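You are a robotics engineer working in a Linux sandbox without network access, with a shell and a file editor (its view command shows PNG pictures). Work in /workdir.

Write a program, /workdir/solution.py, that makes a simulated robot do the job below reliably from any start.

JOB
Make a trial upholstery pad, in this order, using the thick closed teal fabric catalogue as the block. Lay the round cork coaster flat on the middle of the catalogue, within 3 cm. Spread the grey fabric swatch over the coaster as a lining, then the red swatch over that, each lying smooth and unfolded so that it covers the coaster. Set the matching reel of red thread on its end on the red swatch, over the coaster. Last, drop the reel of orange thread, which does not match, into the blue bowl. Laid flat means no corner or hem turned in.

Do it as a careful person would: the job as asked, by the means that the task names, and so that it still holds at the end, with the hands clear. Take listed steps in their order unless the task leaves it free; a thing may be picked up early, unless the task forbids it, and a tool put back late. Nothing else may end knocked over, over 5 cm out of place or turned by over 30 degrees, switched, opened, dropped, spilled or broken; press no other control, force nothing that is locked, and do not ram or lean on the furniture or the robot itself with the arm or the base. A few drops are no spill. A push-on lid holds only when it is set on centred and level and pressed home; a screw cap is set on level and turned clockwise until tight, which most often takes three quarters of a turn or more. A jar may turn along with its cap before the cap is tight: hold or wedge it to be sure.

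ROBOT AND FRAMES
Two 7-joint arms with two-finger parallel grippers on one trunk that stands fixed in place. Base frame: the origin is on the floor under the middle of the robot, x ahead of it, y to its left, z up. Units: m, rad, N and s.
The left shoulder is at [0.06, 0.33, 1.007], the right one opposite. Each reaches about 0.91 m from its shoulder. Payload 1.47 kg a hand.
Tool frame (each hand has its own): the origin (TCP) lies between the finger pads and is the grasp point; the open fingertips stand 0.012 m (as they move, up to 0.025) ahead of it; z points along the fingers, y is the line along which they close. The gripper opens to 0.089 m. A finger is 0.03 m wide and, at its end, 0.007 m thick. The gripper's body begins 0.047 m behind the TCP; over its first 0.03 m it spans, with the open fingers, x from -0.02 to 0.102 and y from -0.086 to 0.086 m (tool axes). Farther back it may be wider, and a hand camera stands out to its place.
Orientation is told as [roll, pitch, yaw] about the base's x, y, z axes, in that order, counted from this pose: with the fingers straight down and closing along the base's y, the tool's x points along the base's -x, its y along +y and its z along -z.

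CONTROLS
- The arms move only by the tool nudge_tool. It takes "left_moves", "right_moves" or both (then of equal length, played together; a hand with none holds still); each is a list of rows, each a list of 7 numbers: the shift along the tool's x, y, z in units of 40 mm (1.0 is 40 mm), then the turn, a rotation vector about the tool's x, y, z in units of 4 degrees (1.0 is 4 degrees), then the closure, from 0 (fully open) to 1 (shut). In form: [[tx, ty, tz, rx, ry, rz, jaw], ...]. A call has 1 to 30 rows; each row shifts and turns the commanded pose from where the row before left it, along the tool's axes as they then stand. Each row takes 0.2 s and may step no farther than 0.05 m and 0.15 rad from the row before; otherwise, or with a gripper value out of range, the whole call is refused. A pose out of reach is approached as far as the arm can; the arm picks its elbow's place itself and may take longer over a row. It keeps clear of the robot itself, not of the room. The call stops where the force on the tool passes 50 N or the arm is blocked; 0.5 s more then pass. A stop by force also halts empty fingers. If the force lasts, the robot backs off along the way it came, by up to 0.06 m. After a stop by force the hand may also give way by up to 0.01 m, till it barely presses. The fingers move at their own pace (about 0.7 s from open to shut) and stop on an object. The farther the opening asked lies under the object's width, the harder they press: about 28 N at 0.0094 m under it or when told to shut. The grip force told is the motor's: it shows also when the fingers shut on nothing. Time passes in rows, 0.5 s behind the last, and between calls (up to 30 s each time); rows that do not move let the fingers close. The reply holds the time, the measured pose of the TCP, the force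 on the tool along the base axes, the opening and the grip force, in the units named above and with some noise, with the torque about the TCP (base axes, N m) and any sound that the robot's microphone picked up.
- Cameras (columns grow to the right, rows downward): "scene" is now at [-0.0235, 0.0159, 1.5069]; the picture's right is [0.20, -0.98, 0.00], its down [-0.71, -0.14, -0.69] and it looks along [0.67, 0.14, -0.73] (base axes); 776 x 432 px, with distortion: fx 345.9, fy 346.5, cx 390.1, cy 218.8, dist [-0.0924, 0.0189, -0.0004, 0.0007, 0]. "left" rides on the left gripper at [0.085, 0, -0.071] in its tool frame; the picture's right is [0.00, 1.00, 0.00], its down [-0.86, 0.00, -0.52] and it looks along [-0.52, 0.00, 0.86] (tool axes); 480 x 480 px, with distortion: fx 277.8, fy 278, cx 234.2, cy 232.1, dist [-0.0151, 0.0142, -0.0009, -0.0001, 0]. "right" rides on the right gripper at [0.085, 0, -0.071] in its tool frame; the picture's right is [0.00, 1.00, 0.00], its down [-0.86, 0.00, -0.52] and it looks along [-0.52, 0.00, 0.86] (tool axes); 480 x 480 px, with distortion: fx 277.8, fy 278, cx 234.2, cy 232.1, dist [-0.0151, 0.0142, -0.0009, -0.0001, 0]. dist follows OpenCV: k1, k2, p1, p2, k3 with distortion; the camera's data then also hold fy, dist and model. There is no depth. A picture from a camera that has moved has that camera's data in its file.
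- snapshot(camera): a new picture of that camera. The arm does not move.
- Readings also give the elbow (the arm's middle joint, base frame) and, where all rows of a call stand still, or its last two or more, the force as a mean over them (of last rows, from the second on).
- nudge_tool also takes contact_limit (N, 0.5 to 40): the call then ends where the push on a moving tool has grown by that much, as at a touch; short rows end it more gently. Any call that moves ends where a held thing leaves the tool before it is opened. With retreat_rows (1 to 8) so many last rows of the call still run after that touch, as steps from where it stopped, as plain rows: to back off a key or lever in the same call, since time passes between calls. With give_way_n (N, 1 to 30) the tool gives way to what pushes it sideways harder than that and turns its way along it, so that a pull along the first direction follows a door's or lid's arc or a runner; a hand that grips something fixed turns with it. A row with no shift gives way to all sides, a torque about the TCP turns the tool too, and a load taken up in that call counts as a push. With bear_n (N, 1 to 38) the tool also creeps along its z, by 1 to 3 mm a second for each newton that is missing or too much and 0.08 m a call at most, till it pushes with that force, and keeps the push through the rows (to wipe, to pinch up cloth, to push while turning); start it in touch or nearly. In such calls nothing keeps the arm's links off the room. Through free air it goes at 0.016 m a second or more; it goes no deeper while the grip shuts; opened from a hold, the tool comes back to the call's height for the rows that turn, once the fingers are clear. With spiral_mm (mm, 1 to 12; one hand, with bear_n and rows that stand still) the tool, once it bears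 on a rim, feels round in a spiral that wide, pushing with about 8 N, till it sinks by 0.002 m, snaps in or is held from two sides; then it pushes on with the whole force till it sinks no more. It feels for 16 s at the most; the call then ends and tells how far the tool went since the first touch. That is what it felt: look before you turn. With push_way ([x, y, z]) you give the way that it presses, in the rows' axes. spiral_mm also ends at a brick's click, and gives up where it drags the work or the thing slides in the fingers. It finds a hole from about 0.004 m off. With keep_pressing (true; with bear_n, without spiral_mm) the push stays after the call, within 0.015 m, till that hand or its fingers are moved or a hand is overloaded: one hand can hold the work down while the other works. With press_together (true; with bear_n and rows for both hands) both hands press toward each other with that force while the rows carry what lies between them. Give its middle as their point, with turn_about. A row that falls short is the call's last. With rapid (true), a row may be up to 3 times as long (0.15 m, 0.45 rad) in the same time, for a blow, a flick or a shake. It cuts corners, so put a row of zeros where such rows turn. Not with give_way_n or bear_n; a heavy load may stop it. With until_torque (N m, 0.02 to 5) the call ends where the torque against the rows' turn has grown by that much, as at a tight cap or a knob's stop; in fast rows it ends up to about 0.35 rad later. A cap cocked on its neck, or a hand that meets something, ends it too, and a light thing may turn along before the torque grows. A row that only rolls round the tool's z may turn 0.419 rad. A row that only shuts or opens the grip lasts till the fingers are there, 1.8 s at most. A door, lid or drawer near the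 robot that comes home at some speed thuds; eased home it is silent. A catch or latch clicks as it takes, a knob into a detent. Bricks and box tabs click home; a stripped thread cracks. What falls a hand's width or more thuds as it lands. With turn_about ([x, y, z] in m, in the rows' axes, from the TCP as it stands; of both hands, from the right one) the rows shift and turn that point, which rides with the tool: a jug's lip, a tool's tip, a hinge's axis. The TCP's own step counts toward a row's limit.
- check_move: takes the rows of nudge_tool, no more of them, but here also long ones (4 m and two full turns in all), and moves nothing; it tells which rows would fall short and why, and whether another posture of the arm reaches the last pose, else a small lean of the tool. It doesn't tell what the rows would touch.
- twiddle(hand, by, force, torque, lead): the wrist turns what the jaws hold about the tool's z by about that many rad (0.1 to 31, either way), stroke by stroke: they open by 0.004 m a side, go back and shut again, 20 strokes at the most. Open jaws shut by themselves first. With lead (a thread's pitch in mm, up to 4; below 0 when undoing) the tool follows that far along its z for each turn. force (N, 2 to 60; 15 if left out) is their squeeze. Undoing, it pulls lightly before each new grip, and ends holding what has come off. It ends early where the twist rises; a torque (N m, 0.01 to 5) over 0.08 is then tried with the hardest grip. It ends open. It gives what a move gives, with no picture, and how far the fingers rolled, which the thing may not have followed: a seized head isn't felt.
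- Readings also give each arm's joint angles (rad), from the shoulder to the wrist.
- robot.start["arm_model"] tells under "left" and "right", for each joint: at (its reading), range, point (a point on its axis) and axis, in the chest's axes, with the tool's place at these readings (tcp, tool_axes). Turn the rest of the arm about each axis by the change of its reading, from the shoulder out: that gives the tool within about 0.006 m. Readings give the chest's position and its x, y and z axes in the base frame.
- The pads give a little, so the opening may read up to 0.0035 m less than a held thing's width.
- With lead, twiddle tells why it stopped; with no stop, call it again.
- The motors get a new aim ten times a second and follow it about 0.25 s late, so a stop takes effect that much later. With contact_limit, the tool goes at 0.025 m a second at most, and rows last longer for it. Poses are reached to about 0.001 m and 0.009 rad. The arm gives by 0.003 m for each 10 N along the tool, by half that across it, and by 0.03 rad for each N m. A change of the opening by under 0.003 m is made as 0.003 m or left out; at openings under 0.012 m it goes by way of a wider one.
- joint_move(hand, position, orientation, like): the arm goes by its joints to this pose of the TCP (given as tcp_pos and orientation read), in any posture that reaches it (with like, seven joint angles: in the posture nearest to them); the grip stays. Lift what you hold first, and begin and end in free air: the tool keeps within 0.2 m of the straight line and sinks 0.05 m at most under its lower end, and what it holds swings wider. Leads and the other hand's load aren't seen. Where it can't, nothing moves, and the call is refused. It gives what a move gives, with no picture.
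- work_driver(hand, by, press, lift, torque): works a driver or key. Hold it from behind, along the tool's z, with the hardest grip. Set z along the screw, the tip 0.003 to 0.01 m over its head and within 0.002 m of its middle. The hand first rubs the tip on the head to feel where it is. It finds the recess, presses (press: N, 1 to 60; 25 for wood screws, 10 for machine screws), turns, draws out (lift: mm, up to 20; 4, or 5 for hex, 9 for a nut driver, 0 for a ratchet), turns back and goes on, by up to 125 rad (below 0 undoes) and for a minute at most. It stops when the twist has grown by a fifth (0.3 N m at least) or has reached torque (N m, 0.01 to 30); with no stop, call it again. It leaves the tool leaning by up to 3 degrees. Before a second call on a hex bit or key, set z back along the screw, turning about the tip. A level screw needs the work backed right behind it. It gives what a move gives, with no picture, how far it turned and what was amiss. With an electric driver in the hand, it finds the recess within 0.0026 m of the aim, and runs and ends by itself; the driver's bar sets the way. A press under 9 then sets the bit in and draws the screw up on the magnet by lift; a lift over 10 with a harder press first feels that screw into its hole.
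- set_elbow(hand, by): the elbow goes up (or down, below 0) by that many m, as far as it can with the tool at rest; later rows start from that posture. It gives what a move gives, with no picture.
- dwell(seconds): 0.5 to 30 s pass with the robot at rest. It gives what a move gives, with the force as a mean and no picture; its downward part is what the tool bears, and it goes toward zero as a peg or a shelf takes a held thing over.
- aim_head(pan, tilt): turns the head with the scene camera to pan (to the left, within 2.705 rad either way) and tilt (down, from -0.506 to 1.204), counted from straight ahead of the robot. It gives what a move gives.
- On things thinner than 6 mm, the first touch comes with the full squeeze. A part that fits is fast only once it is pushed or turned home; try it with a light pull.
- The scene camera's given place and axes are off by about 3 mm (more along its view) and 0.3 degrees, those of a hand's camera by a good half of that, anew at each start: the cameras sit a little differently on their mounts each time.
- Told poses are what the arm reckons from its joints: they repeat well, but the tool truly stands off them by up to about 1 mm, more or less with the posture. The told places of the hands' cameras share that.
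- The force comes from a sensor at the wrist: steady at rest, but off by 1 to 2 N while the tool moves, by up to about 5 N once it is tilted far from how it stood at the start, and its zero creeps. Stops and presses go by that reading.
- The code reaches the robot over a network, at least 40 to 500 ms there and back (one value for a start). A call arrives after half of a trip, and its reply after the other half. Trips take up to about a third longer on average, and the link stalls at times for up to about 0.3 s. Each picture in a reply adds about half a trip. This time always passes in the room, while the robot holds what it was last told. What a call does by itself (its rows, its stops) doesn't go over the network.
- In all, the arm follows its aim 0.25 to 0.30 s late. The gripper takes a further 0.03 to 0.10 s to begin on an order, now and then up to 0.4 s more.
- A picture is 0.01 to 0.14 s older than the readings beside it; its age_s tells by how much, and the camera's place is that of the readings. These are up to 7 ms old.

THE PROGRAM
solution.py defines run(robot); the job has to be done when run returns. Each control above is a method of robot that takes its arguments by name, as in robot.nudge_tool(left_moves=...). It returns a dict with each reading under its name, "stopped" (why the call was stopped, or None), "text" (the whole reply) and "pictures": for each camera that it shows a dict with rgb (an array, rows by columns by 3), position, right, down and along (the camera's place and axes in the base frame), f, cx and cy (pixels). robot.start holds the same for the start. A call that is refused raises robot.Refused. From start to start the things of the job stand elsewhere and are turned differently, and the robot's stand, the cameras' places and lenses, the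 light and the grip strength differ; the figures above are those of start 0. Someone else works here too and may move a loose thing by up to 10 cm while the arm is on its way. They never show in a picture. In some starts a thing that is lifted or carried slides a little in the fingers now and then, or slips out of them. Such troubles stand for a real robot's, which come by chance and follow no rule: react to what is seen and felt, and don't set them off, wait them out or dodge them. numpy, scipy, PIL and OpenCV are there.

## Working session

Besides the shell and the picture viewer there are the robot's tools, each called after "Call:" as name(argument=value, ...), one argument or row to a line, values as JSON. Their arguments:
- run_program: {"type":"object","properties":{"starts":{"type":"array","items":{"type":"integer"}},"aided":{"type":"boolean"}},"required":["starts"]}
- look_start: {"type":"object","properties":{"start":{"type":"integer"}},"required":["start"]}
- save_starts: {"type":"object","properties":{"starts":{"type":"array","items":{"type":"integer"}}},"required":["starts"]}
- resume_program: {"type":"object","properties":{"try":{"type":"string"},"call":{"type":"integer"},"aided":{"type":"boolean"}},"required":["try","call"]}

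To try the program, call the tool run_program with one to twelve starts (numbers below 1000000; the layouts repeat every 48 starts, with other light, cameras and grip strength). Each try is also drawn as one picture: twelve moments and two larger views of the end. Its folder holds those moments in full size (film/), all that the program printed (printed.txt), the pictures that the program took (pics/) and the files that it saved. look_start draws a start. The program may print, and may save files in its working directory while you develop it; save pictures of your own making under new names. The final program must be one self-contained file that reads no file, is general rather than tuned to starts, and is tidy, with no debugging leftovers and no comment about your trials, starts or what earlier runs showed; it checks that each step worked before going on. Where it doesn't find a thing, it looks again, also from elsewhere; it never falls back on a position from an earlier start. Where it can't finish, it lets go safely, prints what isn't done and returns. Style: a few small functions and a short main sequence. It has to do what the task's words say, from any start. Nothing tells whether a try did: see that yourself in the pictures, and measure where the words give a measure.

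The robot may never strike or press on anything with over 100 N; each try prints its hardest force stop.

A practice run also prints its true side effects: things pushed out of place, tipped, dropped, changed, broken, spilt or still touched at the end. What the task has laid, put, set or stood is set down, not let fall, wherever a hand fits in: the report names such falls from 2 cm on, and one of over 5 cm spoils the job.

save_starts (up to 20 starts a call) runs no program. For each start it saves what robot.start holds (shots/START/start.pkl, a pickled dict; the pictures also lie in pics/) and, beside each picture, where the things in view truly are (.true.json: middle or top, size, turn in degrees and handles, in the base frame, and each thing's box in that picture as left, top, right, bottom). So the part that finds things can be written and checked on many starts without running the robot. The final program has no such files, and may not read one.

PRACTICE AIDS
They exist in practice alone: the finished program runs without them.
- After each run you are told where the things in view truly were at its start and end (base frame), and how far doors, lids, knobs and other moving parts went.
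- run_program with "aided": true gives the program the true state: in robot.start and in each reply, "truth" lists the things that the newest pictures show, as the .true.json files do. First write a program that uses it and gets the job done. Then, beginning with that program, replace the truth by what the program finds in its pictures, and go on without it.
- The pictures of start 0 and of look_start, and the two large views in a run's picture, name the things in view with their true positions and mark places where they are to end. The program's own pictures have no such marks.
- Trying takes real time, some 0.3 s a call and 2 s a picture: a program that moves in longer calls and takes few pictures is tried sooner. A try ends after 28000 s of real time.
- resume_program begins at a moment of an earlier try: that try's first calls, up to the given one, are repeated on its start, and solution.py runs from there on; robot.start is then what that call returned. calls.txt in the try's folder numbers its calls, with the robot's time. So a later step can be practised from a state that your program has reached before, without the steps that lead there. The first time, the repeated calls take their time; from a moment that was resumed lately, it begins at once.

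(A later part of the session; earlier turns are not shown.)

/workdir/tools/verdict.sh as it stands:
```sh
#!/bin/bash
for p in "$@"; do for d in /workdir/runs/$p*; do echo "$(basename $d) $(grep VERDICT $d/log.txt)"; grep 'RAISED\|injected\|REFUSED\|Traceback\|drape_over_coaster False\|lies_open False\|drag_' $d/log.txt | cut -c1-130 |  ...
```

```bash
cd /workdir && ls && wc -l src/*.py && tools/verdict.sh 028
```

```text
build.sh
dev
pics
runs
shots
solution.py
src
start0
tools
view
   79 src/a_base.py
  126 src/b_arm.py
  149 src/c_see.py
  158 src/d_bench.py
  134 src/e_coaster.py
  174 src/f_cloth.py
  168 src/g_reels.py
   34 src/h_main.py
 1022 total
028_start29 [387  815.0] VERDICT BAD coaster 6 | margin 9 open 1.0 top 0.79 | margin 4 open 0.95 top 0.797 | reel 5 tilt 0 | bowl 0 | setbacks 8 slips 1 drapes 9 pinches 9
      [ 61  130.2] !!!! injected slip ('coaster', 'scoop_coaster') 3
      [ 99  212.3] !!!! injected slip ('coaster', 'scoop_coaster') 21
      [170  363.5] !!!! injected slip ('grey swatch', 'pinch_up') 4
      [170  363.5] << RAISED pinch_up Setback('the held thing left the tool')
      [183  395.7] !!!! injected slip ('grey swatch', 'drape_over_coaster') 11
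      [183  395.7] << RAISED drape_over_coaster Setback('the held thing left the tool')
      [192  411.5] << lies_open False
      [196  422.0] << RAISED pinch_up Setback('stopped in row 1 (right hand): the held thing left the tool; the commanded pose is now th
      [211  446.3] << lies_open False
      [221  474.5] << drape_over_coaster False
      [238  508.7] << lies_open False
      [278  598.5] !!!! injected slip ('red swatch', 'drape') 13
      [278  598.5] << RAISED drape Setback('the held thing left the tool')
      [278  598.5] << RAISED drape_over_coaster Setback('the held thing left the tool')
      [290  626.8] !!!! injected slip ('red swatch', 'drape') 5
      [290  626.8] << RAISED drape Setback('the held thing left the tool')
      [290  626.8] << RAISED put_back Setback('the held thing left the tool')
      [290  626.8] << RAISED peel_off Setback('the held thing left the tool')
      [298  637.6] << lies_open False
028_start30 [293  633.9] VERDICT BAD coaster 2 | margin 7 open 1.0 top 0.789 | margin 8 open 0.97 top 0.794 | reel 2 tilt 0 | bowl 2 | setbacks 7 slips 0 drapes 6 pinches 7
      [ 15   33.5] << RAISED push_coaster Setback('the fingers came down on something')
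      [ 38   88.9] !!!! injected slip ('coaster', 'scoop_coaster') 14
      [ 63  144.4] !!!! injected slip ('coaster', 'scoop_coaster') 4
      [113  251.4] !!!! injected slip ('grey swatch', 'pinch_up') 2
      [113  251.4] << RAISED pinch_up Setback('the held thing left the tool')
      [126  279.8] !!!! injected slip ('grey swatch', 'drape_over_coaster') 7
      [126  279.8] << RAISED drape_over_coaster Setback('the held thing left the tool')
      [135  297.1] << lies_open False
      [174  387.6] !!!! injected slip ('red swatch', 'drape_over_coaster') 6
      [174  387.6] << RAISED drape_over_coaster Setback('the held thing left the tool')
      [185  406.6] << lies_open False
      [191  422.4] !!!! injected slip ('red swatch', 'drape') 3
      [191  422.4] << RAISED drape Setback('the held thing left the tool')
      [191  422.4] << RAISED put_back Setback('the held thing left the tool')
      [191  422.4] << RAISED peel_off Setback('the held thing left the tool')
      [199  434.4] << lies_open False
      [225  492.8] << lies_open False
028_start32 [291  564.9] VERDICT GOOD coaster 3 | margin 8 open 1.0 top 0.788 | margin 5 open 1.0 top 0.793 | reel 2 tilt 0 | bowl 4 | setbacks 9 slips 1 drapes 4 pinches 6
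      [ 15   29.3] << RAISED push_coaster Setback('the fingers came down on something')
      [ 40   79.7] !!!! injected slip ('coaster', 'scoop_coaster') 11
      [ 65  132.6] !!!! injected slip ('coaster', 'scoop_coaster') 8
      [ 99  198.7] >> drag_coaster 
      [151  302.0] !!!! injected slip ('grey swatch', 'drape') 7
      [151  302.0] << RAISED drape Setback('the held thing left the tool')
      [151  302.0] << RAISED drape_over_coaster Setback('the held thing left the tool')
      [166  338.2] << RAISED drape_over_coaster Setback('stopped in row 14 (right hand): the held thing left the tool; the commanded pos
      [184  373.2] !!!! injected slip ('grey swatch', 'drape') 13
      [184  373.2] << RAISED drape Setback('the held thing left the tool')
      [184  373.2] << RAISED drape_over_coaster Setback('the held thing left the tool')
      [190  380.6] << lies_open False
      [220  439.1] !!!! injected slip ('red swatch', 'drape_over_coaster') 3
      [220  439.1] << RAISED drape_over_coaster Setback('the held thing left the tool')
      [238  474.9] !!!! injected slip ('red swatch', 'drape') 17
      [238  474.9] << RAISED drape Setback('the held thing left the tool')
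      [238  474.9] << RAISED drape_over_coaster Setback('the held thing left the tool')
028_start34 [506  950.7] VERDICT BAD coaster 3 | margin 8 open 1.0 top 0.79 | margin -3 open 0.88 top 0.803 | reel 320 tilt 0 | bowl 194 | setbacks 9 slips 0 drapes 26 pinches 19
      [ 30   59.7] !!!! injected slip ('coaster', 'scoop_coaster') 14
      [ 58  112.8] !!!! injected slip ('coaster', 'scoop_coaster') 15
      [ 68  125.1] >> drag_coaster 
      [121  231.2] !!!! injected slip ('grey swatch', 'drape') 10
      [121  231.2] << RAISED drape Setback('the held thing left the tool')
      [121  231.2] << RAISED drape_over_coaster Setback('the held thing left the tool')
      [140  264.6] !!!! injected slip ('grey swatch', 'drape') 11
      [140  264.6] << RAISED drape Setback('the held thing left the tool')
      [140  264.6] << RAISED drape_over_coaster Setback('the held thing left the tool')
      [157  290.5] !!!! injected slip ('red swatch', 'drape_over_coaster') 10
      [157  290.5] << RAISED drape_over_coaster Setback('the held thing left the tool')
      [171  312.4] !!!! injected slip ('red swatch', 'drape') 5
      [171  312.4] << RAISED drape Setback('the held thing left the tool')
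      [171  312.4] << RAISED put_back Setback('the held thing left the tool')
      [171  312.4] << RAISED peel_off Setback('the held thing left the tool')
      [199  358.4] << lies_open False
      [222  402.4] << lies_open False
      [242  441.3] << lies_open False
      [265  484.7] << lies_open False
      [285  523.5] << lies_open False
      [308  570.6] << lies_open False
      [328  604.7] << lies_open False
      [353  653.0] << lies_open False
      [397  735.8] << lies_open False
      [420  779.3] << lies_open False
      [440  814.9] << lies_open False
      [463  863.8] << lies_open False
      [483  903.2] << lies_open False
      [502  945.0] << RAISED persist Trouble('the red swatch does not come to its place')
```

```bash
cd /workdir && cat src/a_base.py src/b_arm.py src/c_see.py
```

```text
"""Make a trial upholstery pad: coaster, grey swatch, red swatch and red reel on the
catalogue, then the orange reel into the bowl."""
from collections import namedtuple
from contextlib import suppress
from itertools import product

import cv2
import numpy as np
from scipy.spatial.transform import Rotation

TABLE = 0.75                        # height of the table top
BOOK_H = 0.028
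BOOK = (0.22, 0.173)
COASTER_R, COASTER_H = 0.05, 0.006
SWATCH = 0.13
REEL_R, REEL_H = 0.014, 0.043
BOWL_R, BOWL_H = 0.065, 0.085

OPEN = 0.0888                       # widest opening of the jaws
CAMERA = np.array([0.085, 0.0, -0.071])
UP = np.array([0.0, 0.0, 1.0])
FINGERS_DOWN = np.diag([-1.0, 1.0, -1.0])
rad = np.radians
norm = np.linalg.norm
AZIMUTHS = rad(np.arange(-180, 180, 15))
QUARTERS = rad([0, 90, 180, 270])


class Setback(Exception):
    """A move went wrong; the step can be taken up again."""


class Trouble(Exception):
    """A step cannot be finished."""


# ---------------------------------------------------------------- geometry

def heading(angle):
    return np.array([np.cos(angle), np.sin(angle), 0.0])


def bearing(vector):
    return np.arctan2(vector[1], vector[0])


def wrap(angle, period=2 * np.pi):
    return (angle + period / 2) % period - period / 2


def at_height(point, z):
    return np.array([point[0], point[1], z])


def gap(a, b):
    """Horizontal distance."""
    return norm(np.subtract(a, b)[..., :2], axis=-1)


def aim(azimuth, lean=0.0, spin=0.0):
    """Tool axes with the fingers leaning towards azimuth; without spin the camera is on that side."""
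    return Rotation.from_euler("ZYZ", [azimuth, -lean, np.pi + spin]).as_matrix() @ FINGERS_DOWN


def attitude(axes):
    """The azimuth and the lean of tool axes without spin."""
    return bearing(axes[:, 1]) + np.pi / 2, np.arctan2(axes[2, 0], -axes[2, 2])


def tip_ahead(width):
    """How far the fingertips stand ahead of the TCP at this opening."""
    return np.interp(width, [0, 0.02, 0.04, 0.06, 0.08, OPEN], [0.0244, 0.0254, 0.0243, 0.0214, 0.0158, 0.0124])


def tips_at(point, axes, width):
    """The pose that puts the lowest edge of the fingertips at point."""
    low_side = -0.015 if axes[2, 0] > 0.02 else 0.0
    return point - axes @ [low_side, 0, tip_ahead(width)], axes


# ---------------------------------------------------------------- the arms

class Arm:
    """One arm, moved by poses (position, axes[, opening]) in the base frame."""

    def __init__(self, robot, side):
        self.robot, self.side = robot, side
        self.sign = 1 if side == "left" else -1
        self.shoulder = np.array([0.06, 0.33 * self.sign, 1.007])
        self.read(robot.start)
        self.pos, self.axes, self.opening = self.true_pos, self.true_axes, self.width

    def read(self, reply):
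        self.true_pos = np.array(reply[self.side + "_tcp_pos"])
        self.true_axes = Rotation.from_euler("xyz", reply[self.side + "_orientation"]).as_matrix() @ FINGERS_DOWN
        self.width = reply[self.side + "_width"]
        self.elbow_roll = reply[self.side + "_joint angles"][2]

    def outward(self, point):
        return bearing(point - self.shoulder)

    def twist(self, pos, axes):
        """How far the hand is turned away from pointing outward."""
        return wrap(attitude(axes)[0] - self.outward(pos))

    def sweep(self, start, end):
        """Poses from start to end that keep the jaws level and never turn the hand towards the shoulder."""
        first, last = [[*pos, self.twist(pos, axes), attitude(axes)[1]] for pos, axes in (start, end)]
        return [(row[:3], aim(self.outward(row[:3]) + row[3], row[4])) for row in np.linspace(first, last, 5)]

    def slack(self, pos, axes, *_):
        """How far (m) a pose lies inside the arm's comfortable range."""
        wrist = pos - 0.247 * axes[:, 2] - self.shoulder
        along = wrist @ axes[:, 2]
        stretch = np.hypot(along, norm(wrist - along * axes[:, 2]) - 0.076)
        return min(0.64 - stretch, norm(wrist[:2]) - 0.22)

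    def rows(self, poses, step):
        """The nudge rows that lead through the poses, each with the pose at its end."""
        pos, axes, opening = self.pos, self.axes, self.opening
        for goal, goal_axes, *rest in poses:
            turn = Rotation.from_matrix(axes.T @ goal_axes).as_rotvec()
            count = int(max(norm(goal - pos) / step, norm(turn) / min(0.13, 5 * step))) + 1
            shift, widen = (goal - pos) / count, ((rest[0] if rest else opening) - opening) / count
            for _ in range(count):
                opening += widen
                row = [*(axes.T @ shift / 0.04), *np.degrees(turn / count / 4), np.clip(1 - opening / OPEN, 0, 1)]
                pos, axes = pos + shift, axes @ Rotation.from_rotvec(turn / count).as_matrix()
                yield [float(x) for x in row], (pos, axes, opening)

    def move(self, *poses, step=0.04, **options):
        """Go straight through the poses, at step metres a row. Returns whether a contact_limit ended it."""
        plan = list(self.rows(poses, step))
        for first in range(0, len(plan), 30):
            rows, ends = zip(*plan[first:first + 30])
            reply = self.robot.nudge_tool(**{self.side + "_moves": list(rows)}, **options)
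            self.read(reply)
            self.pos, self.axes, self.opening = ends[-1]
            if reply["stopped"] or norm(self.pos - self.true_pos) > 0.003:
                self.pos = self.true_pos
            if Rotation.from_matrix(self.axes.T @ self.true_axes).magnitude() > 0.02:
                self.axes = self.true_axes
            if reply["stopped"] and "contact_limit" in options and "left the tool" not in reply["text"]:
                return True
            if reply["stopped"]:
                raise Setback(reply["stopped"])
        return False

    def shift(self, vector, **options):
        return self.move((self.pos + vector, self.axes), **options)

    def grip(self, opening):
        return self.move((self.pos, self.axes, opening))

    def bear_down(self, force, *poses):
        """Build up a downward push, then keep it while going through the poses."""
        self.move(*[(self.pos, self.axes)] * 6, *poses, step=0.008, bear_n=force, push_way=(-self.axes[2]).tolist())
        self.pos = self.true_pos

    def holds(self, thickness):
        """Whether the shut fingers have something of about this thickness between them."""
        return self.opening < thickness and 0.4 * thickness < self.width < 1.3 * thickness + 0.006

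    def touch_down(self, depth, force=2.0):
        """Sink gently by depth at most. Returns whether something was touched."""
        return self.shift(-depth * UP, step=0.003, contact_limit=force)

    def let_go(self):
        """Open a little, rise clear and open wide."""
        self.move((self.pos, self.axes, self.width + 0.009), (self.pos, self.axes, self.width + 0.023))
        self.move((self.pos + 0.05 * UP, self.axes), (self.pos + 0.12 * UP, self.axes, OPEN), step=0.02)

    def swing(self, pos, axes):
        """Go by the joints, through free air, into the natural posture for a pose."""
        camera_side = wrap(bearing(axes[:, 0]) - self.outward(pos))
        like = [-self.sign * self.outward(pos), 0.2, 0.0, 2.0, 0.0, 1.0, self.sign * camera_side]
        angles = Rotation.from_matrix(axes @ FINGERS_DOWN).as_euler("xyz")
        self.read(self.robot.joint_move(hand=self.side, position=pos.tolist(), orientation=angles.tolist(),
                                        like=[float(x) for x in like]))
        arrived = norm(pos - self.true_pos) < 0.005
        self.pos, self.axes = (pos, axes) if arrived else (self.true_pos, self.true_axes)

    def view_pose(self, target, height, azimuth=None):
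        """A pose whose camera has the target in the part of its picture above the fingers."""
        azimuth = self.outward(target) if azimuth is None else azimuth
        lean = np.interp(gap(target, self.shoulder), [0.4, 0.85], rad([12, 40]))
        axes = aim(azimuth, lean)
        eye = target + height * (UP - heading(azimuth) * np.tan(lean - rad(14)))
        return eye - axes @ CAMERA, axes

    def raised(self, azimuth):
        """A pose high above the table and near the shoulder."""
        return at_height(self.shoulder + 0.38 * heading(azimuth), 1.08), aim(azimuth, rad(10))

    def rise(self):
        """Get up into free air, from where the arm can be swung."""
        if abs(self.axes[2, 1]) > 0.5:
            self.move((at_height(self.pos, max(self.pos[2], 0.98)), self.axes))
        elif self.pos[2] < 1.05 or gap(self.pos, self.shoulder) > 0.55:
            self.move(self.raised(self.outward(self.pos)))

    def view(self, unseen=0.0):
        reply = self.robot.snapshot(camera=self.side)
        return View(reply["pictures"][self.side], self.width, unseen)



# ---------------------------------------------------------------- seeing

# Log colour ratios (red/green, blue/green) relative to the table's wood, and their tolerances.
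TINTS = {
    "wood": [(0.01, -0.03), (0.14, 0.09)],
    "cork": [(0.08, -0.10), (0.14, 0.13)],
    "teal": [(-0.50, 0.29), (0.19, 0.14)],
    "grey": [(-0.16, 0.29), (0.11, 0.10)],
    "white": [(-0.14, 0.23), (0.12, 0.11)],
    "red": [(0.64, -0.04), (0.24, 0.20)],
    "crimson": [(0.95, 0.07), (0.30, 0.25)],
    "thread": [(1.10, 0.10), (0.26, 0.25)],
    "orange": [(0.50, -0.58), (0.22, 0.25)],
    "warm": [(0.25, -0.30), (0.40, 0.35)],
    "blue": [(-0.40, 0.50), (0.20, 0.10)],
}

# A patch of one colour at some height; outline gives the signed distance from its border.
Patch = namedtuple("Patch", "colour height outline band")
Thing = namedtuple("Thing", "name size height patches turns least_score toppled", defaults=[None])
Sighting = namedtuple("Sighting", "at turn score")


def disc(radius):
    return lambda x, y: np.hypot(x, y) - radius


def rectangle(length, width):
    return lambda x, y: np.maximum(abs(x) - length / 2, abs(y) - width / 2)


def corner(x, y):
    """The near left corner of the table, whose left edge runs along x."""
    return np.where(np.hypot(x, y) < 0.2, np.maximum(-x, y), np.inf)


SQUARE = rectangle(SWATCH, SWATCH)
WHITE_END = Patch("white", REEL_H, disc(REEL_R), 0.01)
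HOLE = Patch("spot", REEL_H, disc(0.003), 0.008)
THREAD = rectangle(0.033, 0.025)
TABLE_CORNER = Thing("table corner", 0.4, 0, [Patch("wood", 0, corner, 0.02)], 80, 0.5)
CATALOGUE = Thing("catalogue", 0.22, BOOK_H, [Patch("teal", BOOK_H - 0.004, rectangle(*BOOK), 0.02)], 180, 0.45)
COASTER = Thing("coaster", 0.1, COASTER_H, [Patch("cork", COASTER_H, disc(COASTER_R), 0.025)], 0, 0.45)
GREY = Thing("grey swatch", SWATCH, 0.002, [Patch("grey", 0.002, SQUARE, 0.02)], 90, 0.5)
RED = Thing("red swatch", SWATCH, 0.002, [Patch("red", 0.002, SQUARE, 0.02)], 90, 0.45)
BOWL = Thing("bowl", 0.13, BOWL_H, [Patch("blue", BOWL_H, disc(BOWL_R), 0.03)], 0, 0.45)
RED_REEL = Thing("red reel", 0.03, REEL_H, [WHITE_END, Patch("crimson", 0.01, disc(REEL_R), 0.012)], 0, 0.2,
                 Thing("red reel", 0.05, 2 * REEL_R, [Patch("thread", REEL_R, THREAD, 0.012)], 180, 0.42))
ORANGE_REEL = Thing("orange reel", 0.03, REEL_H, [Patch("orange", 0.01, disc(REEL_R), 0.012)], 0, 0.35,
                    Thing("orange reel", 0.05, 2 * REEL_R, [Patch("orange", REEL_R, THREAD, 0.012)], 180, 0.6))
RED_END = Thing("red reel", 0.03, REEL_H, [WHITE_END, HOLE], 0, 0.5)
ORANGE_END = Thing("orange reel", 0.01, REEL_H, [HOLE], 0, 0.65)


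def blur(image, sigma):
    return cv2.GaussianBlur(image, (0, 0), sigma)


class View:
    """A picture in which things are found by laying their outlines over its colours.

    What the picture does not show counts as fitting by the share unseen."""

    def __init__(self, picture, opening=None, unseen=0.0):
        self.camera, self.unseen = picture, unseen
        level = np.log(picture["rgb"].astype(np.float32) + 8)
        smooth = blur(level, 0.7)
        colour = np.dstack([smooth[..., ::2] - smooth[..., 1:2], smooth[..., 1]])
        colour -= self.wood(colour.reshape(-1, 3)[::7])
        self.tint, self.light, self.grain = colour[..., :2], colour[..., 2], level[..., 1] - blur(level[..., 1], 2)
        self.clear = np.ones_like(self.light) if opening is None else self.past_fingers(opening)

    def past_fingers(self, opening):
        """The pixels of a hand's camera that the hand itself does not hide."""
        row, column = np.indices(self.light.shape)
        aside = abs(column - self.camera["cx"])
        outer = 1300 * opening + np.interp(row, [250, 330, 380, 410], [28, 60, 125, 210])
        hidden = (row > 250) & (aside > 1080 * opening - 2) & (aside < outer) | (row > 420)
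        return np.float32(~hidden)

    @staticmethod
    def wood(colours):
        """The colour of the table in this light: that of the yellower ones among the warm pixels."""
        usual = np.array([0.18, -0.3, 5.1])
        warm = colours[(abs(colours - usual) < [0.16, 0.18, 0.8]).all(axis=1)]
        if len(warm) < 500:
            return usual
        return np.median(warm[abs(warm[:, 1] - np.percentile(warm[:, 1], 20)) < 0.08], axis=0)

    def layer(self, colour):
        """How well each pixel fits a colour, from 0 to 1."""
        if colour == "spot":
            return np.clip((cv2.morphologyEx(self.light, cv2.MORPH_BLACKHAT, np.ones((15, 15))) - 0.15) / 0.4, 0, 1)
        tint = blur(self.tint, 1.2) if colour == "cork" else self.tint
        middle, tolerance = TINTS[colour]
        fit = np.clip(2.5 - 1.5 * norm((tint - middle) / tolerance, axis=2), 0, 1)
        if colour == "cork":
            fit *= np.clip(blur(abs(self.grain), 1.5) / 0.015 - 1, 0, 1)
        darkest = {"grey": -0.8, "white": -0.5}.get(colour, -2.5)
        return (fit * np.clip((self.light - darkest) / 0.2, 0, 1)).astype(np.float32)

    def pixels(self, points):
        cam = self.camera
        rays = (points - cam["position"]) @ np.array([cam["right"], cam["down"], cam["along"]]).T
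        x, y = np.moveaxis(rays[..., :2] / np.maximum(rays[..., 2:], 1e-3), -1, 0)
        k1, k2, p1, p2, k3 = cam["dist"]
        r2 = np.minimum(x * x + y * y, 3.0)
        k = 1 + r2 * (k1 + r2 * (k2 + r2 * k3))
        u = cam["f"] * (x * k + 2 * p1 * x * y + p2 * (r2 + 2 * x * x)) + cam["cx"]
        v = cam["fy"] * (y * k + p1 * (r2 + 2 * y * y) + 2 * p2 * x * y) + cam["cy"]
        return np.dstack([u, v]).clip(-9, 9999).astype(np.float32)

    def plan(self, layer, middle, reach, cell):
        """Seen from above, on the level through middle: where a colour is, and where it is not."""
        both = (np.dstack([layer, 1 - layer]) - self.unseen) * self.clear[..., None]
        pixels = self.pixels(middle + np.dstack([*grid(reach, cell), 0 * grid(reach, cell)[0]]))
        return cv2.split(cv2.remap(both, pixels, None, cv2.INTER_LINEAR) + self.unseen)

    def match(self, thing, near, reach, turns, cell):
        """The best fit of a thing that stands on the level of near, within reach of it."""
        x, y = grid(reach, cell)
        scores = np.ones((len(turns), *x.shape)) * (np.hypot(x, y) <= reach)
        for patch in thing.patches:
            size = 0.65 * thing.size + patch.band
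            u, v = grid(size, cell)
            plans = self.plan(self.layer(patch.colour), near + patch.height * UP, (len(x) + len(u) - 2) / 2 * cell, cell)
            for score, turn in zip(scores, turns):
                distance = patch.outline(u * np.cos(turn) + v * np.sin(turn), v * np.cos(turn) - u * np.sin(turn))
                for plan, side in zip(plans, (-1, 1)):
                    band = np.clip(side * distance / cell + 0.5, 0, 1) * (abs(distance) < patch.band)
                    cover = cv2.matchTemplate(plan, (band / band.sum()).astype(np.float32), cv2.TM_CCORR)
                    score *= cover
        k, i, j = np.unravel_index(scores.argmax(), scores.shape)
        return Sighting(near + [x[i, j], y[i, j], 0], turns[k], scores[k, i, j])

    def find(self, thing, near, reach, facing=0.0):
        """A sighting of the thing within reach of near, or None."""
        turns = facing + rad(np.arange(-thing.turns / 2, thing.turns / 2 + 1, 5))
        rough = self.match(thing, near, reach, turns, 0.005 if thing.size > 0.1 else 0.002)
        turns = rough.turn + rad(np.arange(-4, 5) if thing.turns else [0])
        fine = self.match(thing, rough.at, 0.01, turns, 0.00125)
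        return fine if fine.score >= thing.least_score else None


def grid(reach, cell):
    steps = np.arange(-round(reach / cell), round(reach / cell) + 1) * cell
    return np.meshgrid(steps, steps, indexing="ij")
```

```bash
cd /workdir && cat src/d_bench.py src/e_coaster.py src/h_main.py
```

```text
# ---------------------------------------------------------------- keeping track of the table

def outline_of_hand(opening):
    """Points on the fingers, their linkage, the camera and the wrist, in the tool's frame."""
    half = opening / 2
    parts = [((-0.015, 0.015), half + 0.007, tip_ahead(opening)), ((-0.015, 0.015), half + 0.015, -0.01),
             ((-0.02, 0.02), half + 0.05, -0.045), ((-0.02, 0.102), 0.03, -0.047),
             ((-0.06, -0.04), 0.04, -0.075), ((-0.06, 0.05), 0.04, -0.125), ((-0.13, 0.05), 0.05, -0.25)]
    return np.array([[x, y * k, z] for xs, y, z in parts for x in np.linspace(*xs, 5) for k in (-1, -0.5, 0.5, 1)])


class Bench:
    """The two arms at the table, and where each thing was last seen."""

    def __init__(self, robot):
        self.robot = robot
        self.arms = self.left, self.right = Arm(robot, "left"), Arm(robot, "right")
        self.ahead = robot.start["head pan, tilt"][0]
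        self.seen, self.first_seen = {}, {}
        self.latest_view = None
        self.parked = set()
        self.misses = []
        self.coaster_offset = np.zeros(3)

    def park(self, arm):
        if arm not in self.parked:
            arm.rise()
            arm.swing(*arm.raised(self.ahead + arm.sign * rad(70)))
            self.parked.add(arm)

    def bring(self, arm, target):
        """Have this arm alone over the table."""
        self.park(self.right if arm is self.left else self.left)
        if arm in self.parked or abs(arm.elbow_roll) > 0.6 or abs(arm.axes[2, 1]) > 0.5:
            if arm not in self.parked:
                arm.rise()
            arm.swing(*arm.raised(arm.outward(target)))
            self.parked.discard(arm)

    def nearest_arm(self, point):
        return min(self.arms, key=lambda arm: gap(point, arm.shoulder))

    def outside(self, thing, points):
        """How far points lie outside a thing's outline, seen from above."""
        at, turn, _ = self.seen[thing.name]
        along, across = (points - at) @ heading(turn), (points - at) @ heading(turn + np.pi / 2)
        return thing.patches[0].outline(along, across)

    def over(self, thing, point, margin=0.0):
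        return thing.name in self.seen and self.outside(thing, point) < margin

    def ground(self, point):
        """The place on the table or the catalogue that lies under a point."""
        return at_height(point, TABLE + BOOK_H * self.over(CATALOGUE, point))

    def footing(self, point):
        """The same, but on top of the finished pad where that is in the way."""
        return self.ground(point) + (COASTER_H + 0.002) * UP * self.over(COASTER, point, 0.012)

    def clearance(self, points, ignore=()):
        """The least distance of the points from the things that stand on the table."""
        things = [t for t in (CATALOGUE, BOWL, RED_REEL, ORANGE_REEL) if t.name in self.seen and t not in ignore]
        return min((np.maximum(self.outside(t, points), points[:, 2] - self.seen[t.name].at[2] - t.height).min()
                    for t in things), default=1.0)

    def merit(self, arm, poses, opening, ignore=()):
        """Zero for poses that are well in range, natural and clear of everything; less otherwise."""
        points = np.vstack([pos + outline_of_hand(opening) @ axes.T for pos, axes in poses])
        twist = max(abs(arm.twist(*pose)) for pose in poses)
        slack = min(arm.slack(*pose) for pose in poses)
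        return (min(slack - 0.03, 0) + 4 * min(slack, 0) + 3 * min(self.clearance(points, ignore) - 0.015, 0)
                - 0.005 * twist - 0.1 * max(twist - rad(100), 0))

    def note(self, view, thing, near, reach):
        """Find a thing in a view, on whatever it rests, and remember it."""
        found = view.find(thing._replace(least_score=thing.least_score / 2), near, reach, self.ahead)
        if found:
            rest = self.footing(found.at) if thing.name.endswith("reel") else self.ground(found.at)
            found = view.find(thing, found.at if thing in (CATALOGUE, BOWL) else rest, 0.04, self.ahead)
        if found and gap(found.at, self.nearest_arm(found.at).shoulder) < 0.95:
            self.seen[thing.name] = found
            self.first_seen.setdefault(thing.name, found)
            return found
        return thing.toppled and self.note(view, thing.toppled, near, reach)

    def expect(self, thing, place):
        """Remember where to look for a thing that has been handled."""
        self.seen[thing.name] = Sighting(self.ground(place), self.ahead, 0.0)

    def view(self, arm, target, height):
        self.bring(arm, target)
        arm.move(arm.view_pose(target, height))
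        self.latest_view = arm.view()
        return self.latest_view

    def survey(self, things):
        """Look over the whole table with the head. Returns the things that were not found."""
        for arm in self.arms:
            self.park(arm)
        self.robot.aim_head(pan=self.ahead, tilt=0.85)
        view = View(self.robot.snapshot(camera="scene")["pictures"]["scene"])
        middle = at_height(0.6 * heading(self.ahead), TABLE)
        return [thing for thing in things if not self.note(view, thing, middle, 0.7)]

    def scan(self, things):
        """Look for things with the hands' cameras, place by place. Returns those still missing."""
        for across, along in (0.3, 0.55), (0.2, 0.75), (0.0, 0.5), (-0.1, 0.75), (-0.3, 0.5), (-0.5, 0.6):
            if things:
                spot = at_height(along * heading(self.ahead) + across * heading(self.ahead + np.pi / 2), TABLE)
                view = self.view(self.nearest_arm(spot), spot, 0.42)
                things = [thing for thing in things if not self.note(view, thing, spot, 0.4)]
        return things

    def search(self, thing):
        if self.survey([thing]) and self.scan([thing]):
            raise Trouble(f"the {thing.name} is not to be found within reach")

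    def where(self, thing):
        if thing.name not in self.seen:
            self.search(thing)
        return self.seen[thing.name].at

    def locate(self, thing, arm):
        """A fresh sighting from right above the thing."""
        for _ in range(5):
            last = self.where(thing)
            found = self.note(self.view(arm, last, 0.21 + thing.height + thing.size / 2), thing, last, 0.2)
            if not found:
                del self.seen[thing.name]
            elif gap(found.at, last) < 0.04:
                return found
        raise Trouble(f"the {thing.name} cannot be made out")

    def glance(self, thing, arm):
        """Look past the fingers from close by. Returns how far the thing has been moved since it was last seen."""
        last = self.seen[thing.name]
        found = arm.view(unseen=0.5).find(thing._replace(turns=min(thing.turns, 60)), last.at, 0.13, last.turn)
        if not found or gap(found.at, last.at) < 0.015:
            return np.zeros(3)
        self.seen[thing.name] = found
        return found.at - last.at

    def pad(self, arm):
        """The middle of the coaster's top, once it lies on the catalogue."""
        self.expect(COASTER, self.locate(CATALOGUE, arm).at + self.coaster_offset)
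        return self.where(COASTER) + COASTER_H * UP

    def free_hands(self, thing):
        """After a setback: set down whatever is still held, rise clear and note where the thing was left."""
        for arm in set(self.arms) - self.parked:
            self.expect(thing, arm.pos)
            with suppress(Setback):
                if arm.opening < 0.001 < arm.width:
                    arm.touch_down(arm.pos[2] - TABLE)
            with suppress(Setback):
                arm.let_go()


# ---------------------------------------------------------------- the coaster

PUSH_OPENING = 0.06
SCOOP_SLOPE = rad(38)


def find_table_corner(bench, arm):
    """The table's near left corner, from a wide look that a closer one bears out."""
    ahead, left = heading(bench.ahead), heading(bench.ahead + np.pi / 2)
    for aside in (0.12, 0.25, 0.0):
        spot = at_height(bench.where(COASTER), TABLE) - 0.1 * ahead + aside * left
        wide = bench.view(arm, spot, 0.42).find(TABLE_CORNER, spot, 0.3, bench.ahead)
        if wide:
            inside = wide.at + 0.1 * heading(wide.turn) - 0.05 * heading(wide.turn + np.pi / 2)
            close = bench.view(arm, inside, 0.3).find(TABLE_CORNER, wide.at, 0.1, bench.ahead)
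            if close and gap(close.at, wide.at) < 0.03:
                return close
    raise Trouble("the table's edge cannot be made out")


def push_poses(arm, start, end):
    """Where the hand begins and ends to slide the coaster, cradled between the open fingertips."""
    way = heading(bearing(end - start))
    axes = aim(arm.outward(start) + wrap(bearing(way) - arm.outward(start), np.pi))
    behind = np.sqrt(COASTER_R ** 2 - PUSH_OPENING ** 2 / 4) + 0.015
    return [tips_at(tips + 0.0025 * UP, axes, PUSH_OPENING) for tips in (start - (behind + 0.01) * way, end - behind * way)]


def push_coaster(arm, start, end):
    (first, axes), (last, _) = push_poses(arm, start, end)
    arm.move((first + 0.07 * UP, axes, PUSH_OPENING), (first + 0.04 * UP, axes))
    if arm.move((first, axes), step=0.005, contact_limit=4):
        raise Setback("the fingers came down on something")
    arm.move((last, axes), step=0.008)
    arm.shift(0.005 * heading(bearing(start - end)))
    arm.shift(0.1 * UP)


def drag_coaster(arm, start, way):
    """Draw the coaster some way along by fingertips on its top, where there is no room behind it."""
    pos, axes = tips_at(at_height(start - 0.01 * way, TABLE + BOOK_H + 0.015), aim(arm.outward(start)), 0.02)
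    arm.move((pos + 0.04 * UP, axes, 0.02), (pos, axes))
    if arm.touch_down(BOOK_H + 0.012):
        arm.bear_down(7.0, (arm.pos + 0.075 * way, axes))
    arm.shift(0.1 * UP)


def slide_towards_edge(bench, arm, start, edge):
    """Push the coaster out over the left edge, or else get it clear of what is in the way. Returns its new place."""
    ahead, left = heading(edge.turn), heading(edge.turn + np.pi / 2)
    spots = [edge.at + along * ahead - 0.02 * left for along in np.arange(0.06, 0.2, 0.01)]

    def merit(end):
        squeeze = min(bench.clearance(np.linspace(start, end, 12)) - COASTER_R - 0.003, 0)
        return 10 * squeeze + bench.merit(arm, push_poses(arm, start, end), PUSH_OPENING) - 0.1 * gap(end, spots[2])

    end = max(spots, key=merit)
    if merit(end) > -0.04:
        push_coaster(arm, start, end)
    else:
        end = max((start + 0.03 * heading(angle) for angle in AZIMUTHS),
                  key=lambda place: bench.clearance(place[None]) - 0.7 * gap(place, spots[2]))
        drag_coaster(arm, start, heading(bearing(end - start)))
    return end


def scoop_pose(centre, azimuth, tilt, opening, drop=0.0):
    """The pose in which the lower finger bears the rim of a coaster that is tilted about its far edge."""
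    way = heading(azimuth)
    rim = centre + COASTER_R * way + 2 * COASTER_R * (np.sin(tilt) * UP - np.cos(tilt) * way) - drop * UP
    axes = aim(azimuth, np.pi / 2 - SCOOP_SLOPE, np.pi / 2)
    upper_side = axes[:, 1] * np.sign(axes[2, 1])
    return rim + upper_side * opening / 2 - axes[:, 2] * (tip_ahead(opening) - 0.02), axes, opening


def scoop_coaster(arm, centre, azimuth):
    """Get a finger under the overhanging rim, tilt the coaster up and shut on it."""
    under, axes, opening = scoop_pose(centre, azimuth, 0, 0.05, drop=0.006)
    outside = under - 0.045 * heading(azimuth)
    arm.swing(outside + 0.12 * UP, axes)
    arm.move((outside, axes, opening), step=0.02)
    arm.move((under, axes), step=0.005, contact_limit=4)
    arm.move(*[scoop_pose(centre, azimuth, tilt, opening) for tilt in np.linspace(0, SCOOP_SLOPE, 5)], step=0.006)
    arm.move(*[scoop_pose(centre, azimuth, SCOOP_SLOPE, width) for width in np.linspace(opening, COASTER_H, 9)[1:]])
    arm.grip(0)
    return arm.holds(COASTER_H)


def set_coaster_down(arm, centre, azimuth):
    """Rest the far edge, open, lower the near rim on the lower finger and draw it out."""
    arm.move(scoop_pose(centre, azimuth, SCOOP_SLOPE, COASTER_H, drop=-0.001)[:2], step=0.004, contact_limit=2)
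    arm.move(*[scoop_pose(centre, azimuth, SCOOP_SLOPE, width) for width in np.linspace(0.015, 0.055, 5)],
             *[scoop_pose(centre, azimuth, tilt, 0.055) for tilt in rad([30, 24, 18, 13])], step=0.006)
    arm.shift(-0.03 * heading(azimuth), step=0.004)


def carry_coaster(bench, arm, centre, edge):
    inward = edge.turn - np.pi / 2
    if scoop_coaster(arm, centre, inward + rad(10)):
        azimuth = inward + rad(35)
        goal = bench.ground(bench.where(CATALOGUE)) - 0.006 * heading(azimuth)
        lifted = arm.pos + (BOOK_H + 0.015) * UP + 0.04 * heading(inward)
        arm.move((lifted, arm.axes), scoop_pose(goal, azimuth, SCOOP_SLOPE, COASTER_H, drop=-0.015)[:2], step=0.015)
        moved = bench.glance(CATALOGUE, arm)
        arm.shift(moved, step=0.015)
        set_coaster_down(arm, goal + moved, azimuth)
        bench.expect(COASTER, goal + moved)
    else:
        arm.move((arm.pos - 0.04 * heading(inward), arm.axes, 0.05), step=0.01)
    arm.shift(0.14 * UP)
    arm.grip(OPEN)


def lay_coaster(bench, coaster):
    """Slide the coaster out over the table's edge, where it can be gripped, and lay it on the catalogue."""
    arm = bench.left
    book = bench.locate(CATALOGUE, arm).at
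    if TABLE_CORNER.name not in bench.seen:
        bench.seen[TABLE_CORNER.name] = find_table_corner(bench, arm)
    edge = bench.seen[TABLE_CORNER.name]
    place = bench.locate(coaster, arm).at
    if gap(place, book) < 0.015:
        bench.coaster_offset = at_height(place - book, 0)
        return True
    if (edge.at - place) @ heading(edge.turn + np.pi / 2) < 0.026:
        carry_coaster(bench, arm, place, edge)
    elif place[2] > TABLE:
        push_coaster(arm, place, bench.ground(book))
        bench.expect(coaster, book)
    else:
        bench.expect(coaster, slide_towards_edge(bench, arm, place, edge))
    return False


# ---------------------------------------------------------------- the job

# Each step looks first and returns True if it sees its work done; else it does one round of work.
STEPS = [("lay the coaster on the catalogue", lay_coaster, COASTER),
         ("spread the grey swatch", spread, GREY),
         ("spread the red swatch", spread, RED),
         ("stand the red reel on the pad", stand_reel, RED_REEL),
         ("drop the orange reel into the bowl", drop_reel, ORANGE_REEL)]


def persist(bench, step, thing):
    for _ in range(16):
        try:
            if step(bench, thing):
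                return
        except (Setback, bench.robot.Refused):
            bench.free_hands(thing)
    raise Trouble(f"the {thing.name} does not come to its place")


def run(robot):
    bench, to_do = Bench(robot), list(STEPS)
    try:
        bench.scan(bench.survey([CATALOGUE, COASTER, GREY, RED, RED_REEL, ORANGE_REEL, BOWL]))
        while to_do:
            persist(bench, *to_do[0][1:])
            del to_do[0]
    except (Trouble, Setback, robot.Refused) as trouble:
        print(f"Stopped: {trouble}. Not done: {'; '.join(name for name, *_ in to_do)}.")
    for arm in bench.arms:
        with suppress(Setback, robot.Refused):
            bench.park(arm)
```

```bash
cd /workdir && cat src/f_cloth.py
```

```text
# ---------------------------------------------------------------- the swatches

PINCH_OPENING = 0.027
PINCH_OFFSET = 0.04                 # from the swatch's middle towards one hem
PINCH_LEAN = rad(35)
SPRING_BACK = 0.006                 # the opening pleat pushes the swatch back by this much
# The fingertips' way when draping: along the pull from the goal's middle, and above it.
DRAPE = [(-0.065, 0.15), (-0.065, 0.12), (-0.045, 0.095), (-0.0125, 0.0735), (0.014, 0.047), (0.03, 0.023), (0.037, 0.006)]

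# A hand at the hem that lies along way from the middle, leaning to one side of that way.
Pinch = namedtuple("Pinch", "arm side middle way")


def pinch_pose(pinch, along=PINCH_OFFSET, above=0.0):
    axes = aim(pinch.way - pinch.side * np.pi / 2, PINCH_LEAN)
    return tips_at(pinch.middle + along * heading(pinch.way) + above * UP, axes, 0.0)


def find_hem(view, thing, near, way):
    """Where a swatch's middle would be, told only by the hem that lies along way from it."""
    half = thing.patches[0]._replace(outline=lambda x, y: np.where(x > 0.015, SQUARE(x, y), np.inf))
    return view.find(thing._replace(patches=[half]), near, 0.05, way)


def lies_open(view, thing, swatch):
    """Whether a swatch has cloth at all four corners, as a flat one has."""
    x, y = grid(0.1, 0.002)
    colour, _ = view.plan(view.layer(thing.patches[0].colour), swatch.at + 0.002 * UP, 0.1, 0.002)
    along = [x * np.cos(way) + y * np.sin(way) for way in swatch.turn + QUARTERS]
    inside = np.max(along, axis=0) < SWATCH / 2
    return min(colour[inside & (along[k] + along[k - 1] > SWATCH - 0.03)].mean() for k in range(4)) > 0.3


def ease_of_taking(bench, pinch):
    on_book = [CATALOGUE] if pinch.middle[2] > TABLE else []
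    return bench.merit(pinch.arm, [pinch_pose(pinch), pinch_pose(pinch, 0.0, 0.15)], PINCH_OPENING, on_book)


def choose_pinches(bench, arms, thing, hems, goal):
    """How to take a swatch by one of its hems, and how to lay it square with the catalogue."""
    def taking(pinch):
        spot = pinch.middle + PINCH_OFFSET * heading(pinch.way)
        on_an_edge = abs(bench.outside(CATALOGUE, spot)) < 0.025 or abs(bench.outside(COASTER, spot)) < 0.022
        on_both = thing is GREY and bench.over(RED, spot, 0.02)
        return ease_of_taking(bench, pinch) - on_an_edge - on_both

    def laying(pinch):
        poses = [pinch_pose(pinch, *DRAPE[i]) for i in (1, -1)]
        return bench.merit(pinch.arm, poses, PINCH_OPENING, [CATALOGUE])

    plans = []
    for arm, side, hem in product(arms, (1, -1), hems):
        take = Pinch(arm, side, hem.at, hem.turn)
        lay = max((Pinch(arm, side, goal, way) for way in bench.seen[CATALOGUE.name].turn + QUARTERS), key=laying)
        plans.append((taking(take) + laying(lay) + 0.3 * hem.score, take, lay))
    return max(plans, key=lambda plan: plan[0])[1:]


def reach_for_hem(pinch):
    arm, clear = pinch.arm, TABLE + BOOK_H + 0.018 - pinch.middle[2]
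    arm.move((*pinch_pose(pinch, above=clear + 0.05), PINCH_OPENING), pinch_pose(pinch, above=clear))
    if not arm.touch_down(clear + 0.012):
        raise Setback("the swatch was not reached")


def pinch_up(pinch):
    """Pinch a pleat and lift until the swatch hangs free."""
    pinch.arm.bear_down(8.0, *[(pinch.arm.pos, pinch.arm.axes, 0.0)] * 4)
    pinch.arm.move(pinch_pose(pinch, -0.01, 0.15), step=0.02)


def drape(pinch):
    """Land the free hem first and draw the swatch out over the pinch's middle."""
    pinch.arm.move(pinch_pose(pinch, *DRAPE[0]), step=0.02)
    pinch.arm.move(*[pinch_pose(pinch, *point) for point in DRAPE[1:]], step=0.01)


def drape_over_coaster(bench, thing, pinch):
    """Drape, and peel the swatch off again as long as it lies askew. Returns whether it lies well."""
    arm = pinch.arm
    arm.move(pinch_pose(pinch, *DRAPE[0]), step=0.02)
    correction = bench.glance(CATALOGUE, arm)
    goal = bench.ground(pinch.middle + correction) + SPRING_BACK * heading(pinch.way)
    for tolerance in 0.005, 0.006, 0.008, 0.011:
        pinch = pinch._replace(middle=pinch.middle + correction)
        drape(pinch)
        lying = find_hem(arm.view(unseen=0.5), thing._replace(turns=30, least_score=0.5), goal, pinch.way + np.pi)
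        if lying and gap(lying.at, goal) < tolerance:
            return True
        arm.move(*[pinch_pose(pinch, *point) for point in DRAPE[::-1]], step=0.015)
        if not lying:
            break
        correction = goal - lying.at
    return False


def release_and_pat(arm):
    """Let the pleat go and press it flat."""
    place = arm.pos
    arm.move(*[(place, arm.axes, opening) for opening in (0.013, 0.02, 0.03, 0.04)])
    arm.shift(0.03 * UP, step=0.02)
    arm.grip(0)
    arm.move((place + 0.009 * UP, arm.axes))
    arm.touch_down(0.03, force=4.0)
    arm.move((arm.pos + 0.02 * UP, arm.axes), (arm.pos + 0.1 * UP, arm.axes, OPEN))


def four_hems(swatch):
    return [swatch._replace(turn=swatch.turn + quarter) for quarter in QUARTERS]


def choose_jutting_pinch(bench, arm, swatch):
    """A pinch that has both fingertips on the red swatch where it juts out over the lining."""
    view, cell = bench.latest_view, 0.002
    x, y = grid(0.11, cell)
    points = swatch.at + np.dstack([x, y, 0 * x])
    cloth = blur(view.plan(view.layer("red"), swatch.at, 0.11, cell)[0], 1) > 0.5
    beyond_book = bench.outside(CATALOGUE, points)
    room = np.min([cell * cv2.distanceTransform(np.uint8(cloth), cv2.DIST_L2, 3), bench.outside(GREY, points),
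                   np.maximum(-beyond_book, beyond_book - 0.025)], axis=0)
    plans = []
    for azimuth in AZIMUTHS:
        finger = np.round((PINCH_OPENING / 2 + 0.003) / cell * heading(azimuth + np.pi / 2)[:2]).astype(int)
        fit = np.min([np.roll(room, k * finger, (0, 1)) for k in (-1, 0, 1)], axis=0)
        spot = bench.ground(points.reshape(-1, 3)[fit.argmax()])
        way = bearing(spot - swatch.at)
        pinch = Pinch(arm, wrap(way - azimuth) / (np.pi / 2), spot - PINCH_OFFSET * heading(way), way)
        plans.append((5 * min(fit.max(), 0.015) + ease_of_taking(bench, pinch), pinch))
    return max(plans, key=lambda plan: plan[0])[1]


def peel_off(bench, arm, swatch):
    """Take the red swatch back to its old place, and see that the lining has stayed."""
    pinch = choose_jutting_pinch(bench, arm, swatch)
    reach_for_hem(pinch)
    pinch_up(pinch)
    put_back(bench, RED, pinch)
    persist(bench, spread, GREY)


def put_back(bench, thing, pinch):
    pinch = pinch._replace(middle=bench.first_seen[thing.name].at)
    drape(pinch)
    release_and_pat(pinch.arm)
    bench.expect(thing, pinch.middle)


def spread(bench, thing):
    """Lay a swatch flat over the coaster. One that will not open out there goes back to its old place first."""
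    bench.where(thing)
    arm = choose_pinches(bench, bench.arms, thing, four_hems(bench.seen[thing.name]), bench.where(COASTER))[0].arm
    goal = bench.pad(arm)
    swatch = bench.locate(thing._replace(least_score=0.3), arm)
    hems, flat = four_hems(swatch), lies_open(bench.latest_view, thing, swatch)
    if flat and bench.over(thing, goal, -COASTER_R - (0.002 if thing is GREY else 0.0)):
        return True
    if thing is RED and bench.over(GREY, swatch.at, 0.065):
        peel_off(bench, arm, swatch)
        return False
    if not flat:
        hems = [find_hem(bench.latest_view, thing, hem.at, hem.turn) or hem._replace(score=0.0) for hem in hems]
    take, lay = choose_pinches(bench, [arm], thing, hems, goal)
    reach_for_hem(take)
    if flat and bench.glance(thing, arm).any():
        raise Setback(f"the {thing.name} has been moved")
    pinch_up(take)
    if drape_over_coaster(bench, thing, lay):
        release_and_pat(arm)
        bench.expect(thing, goal)
    else:
        put_back(bench, thing, take)
    return False
```

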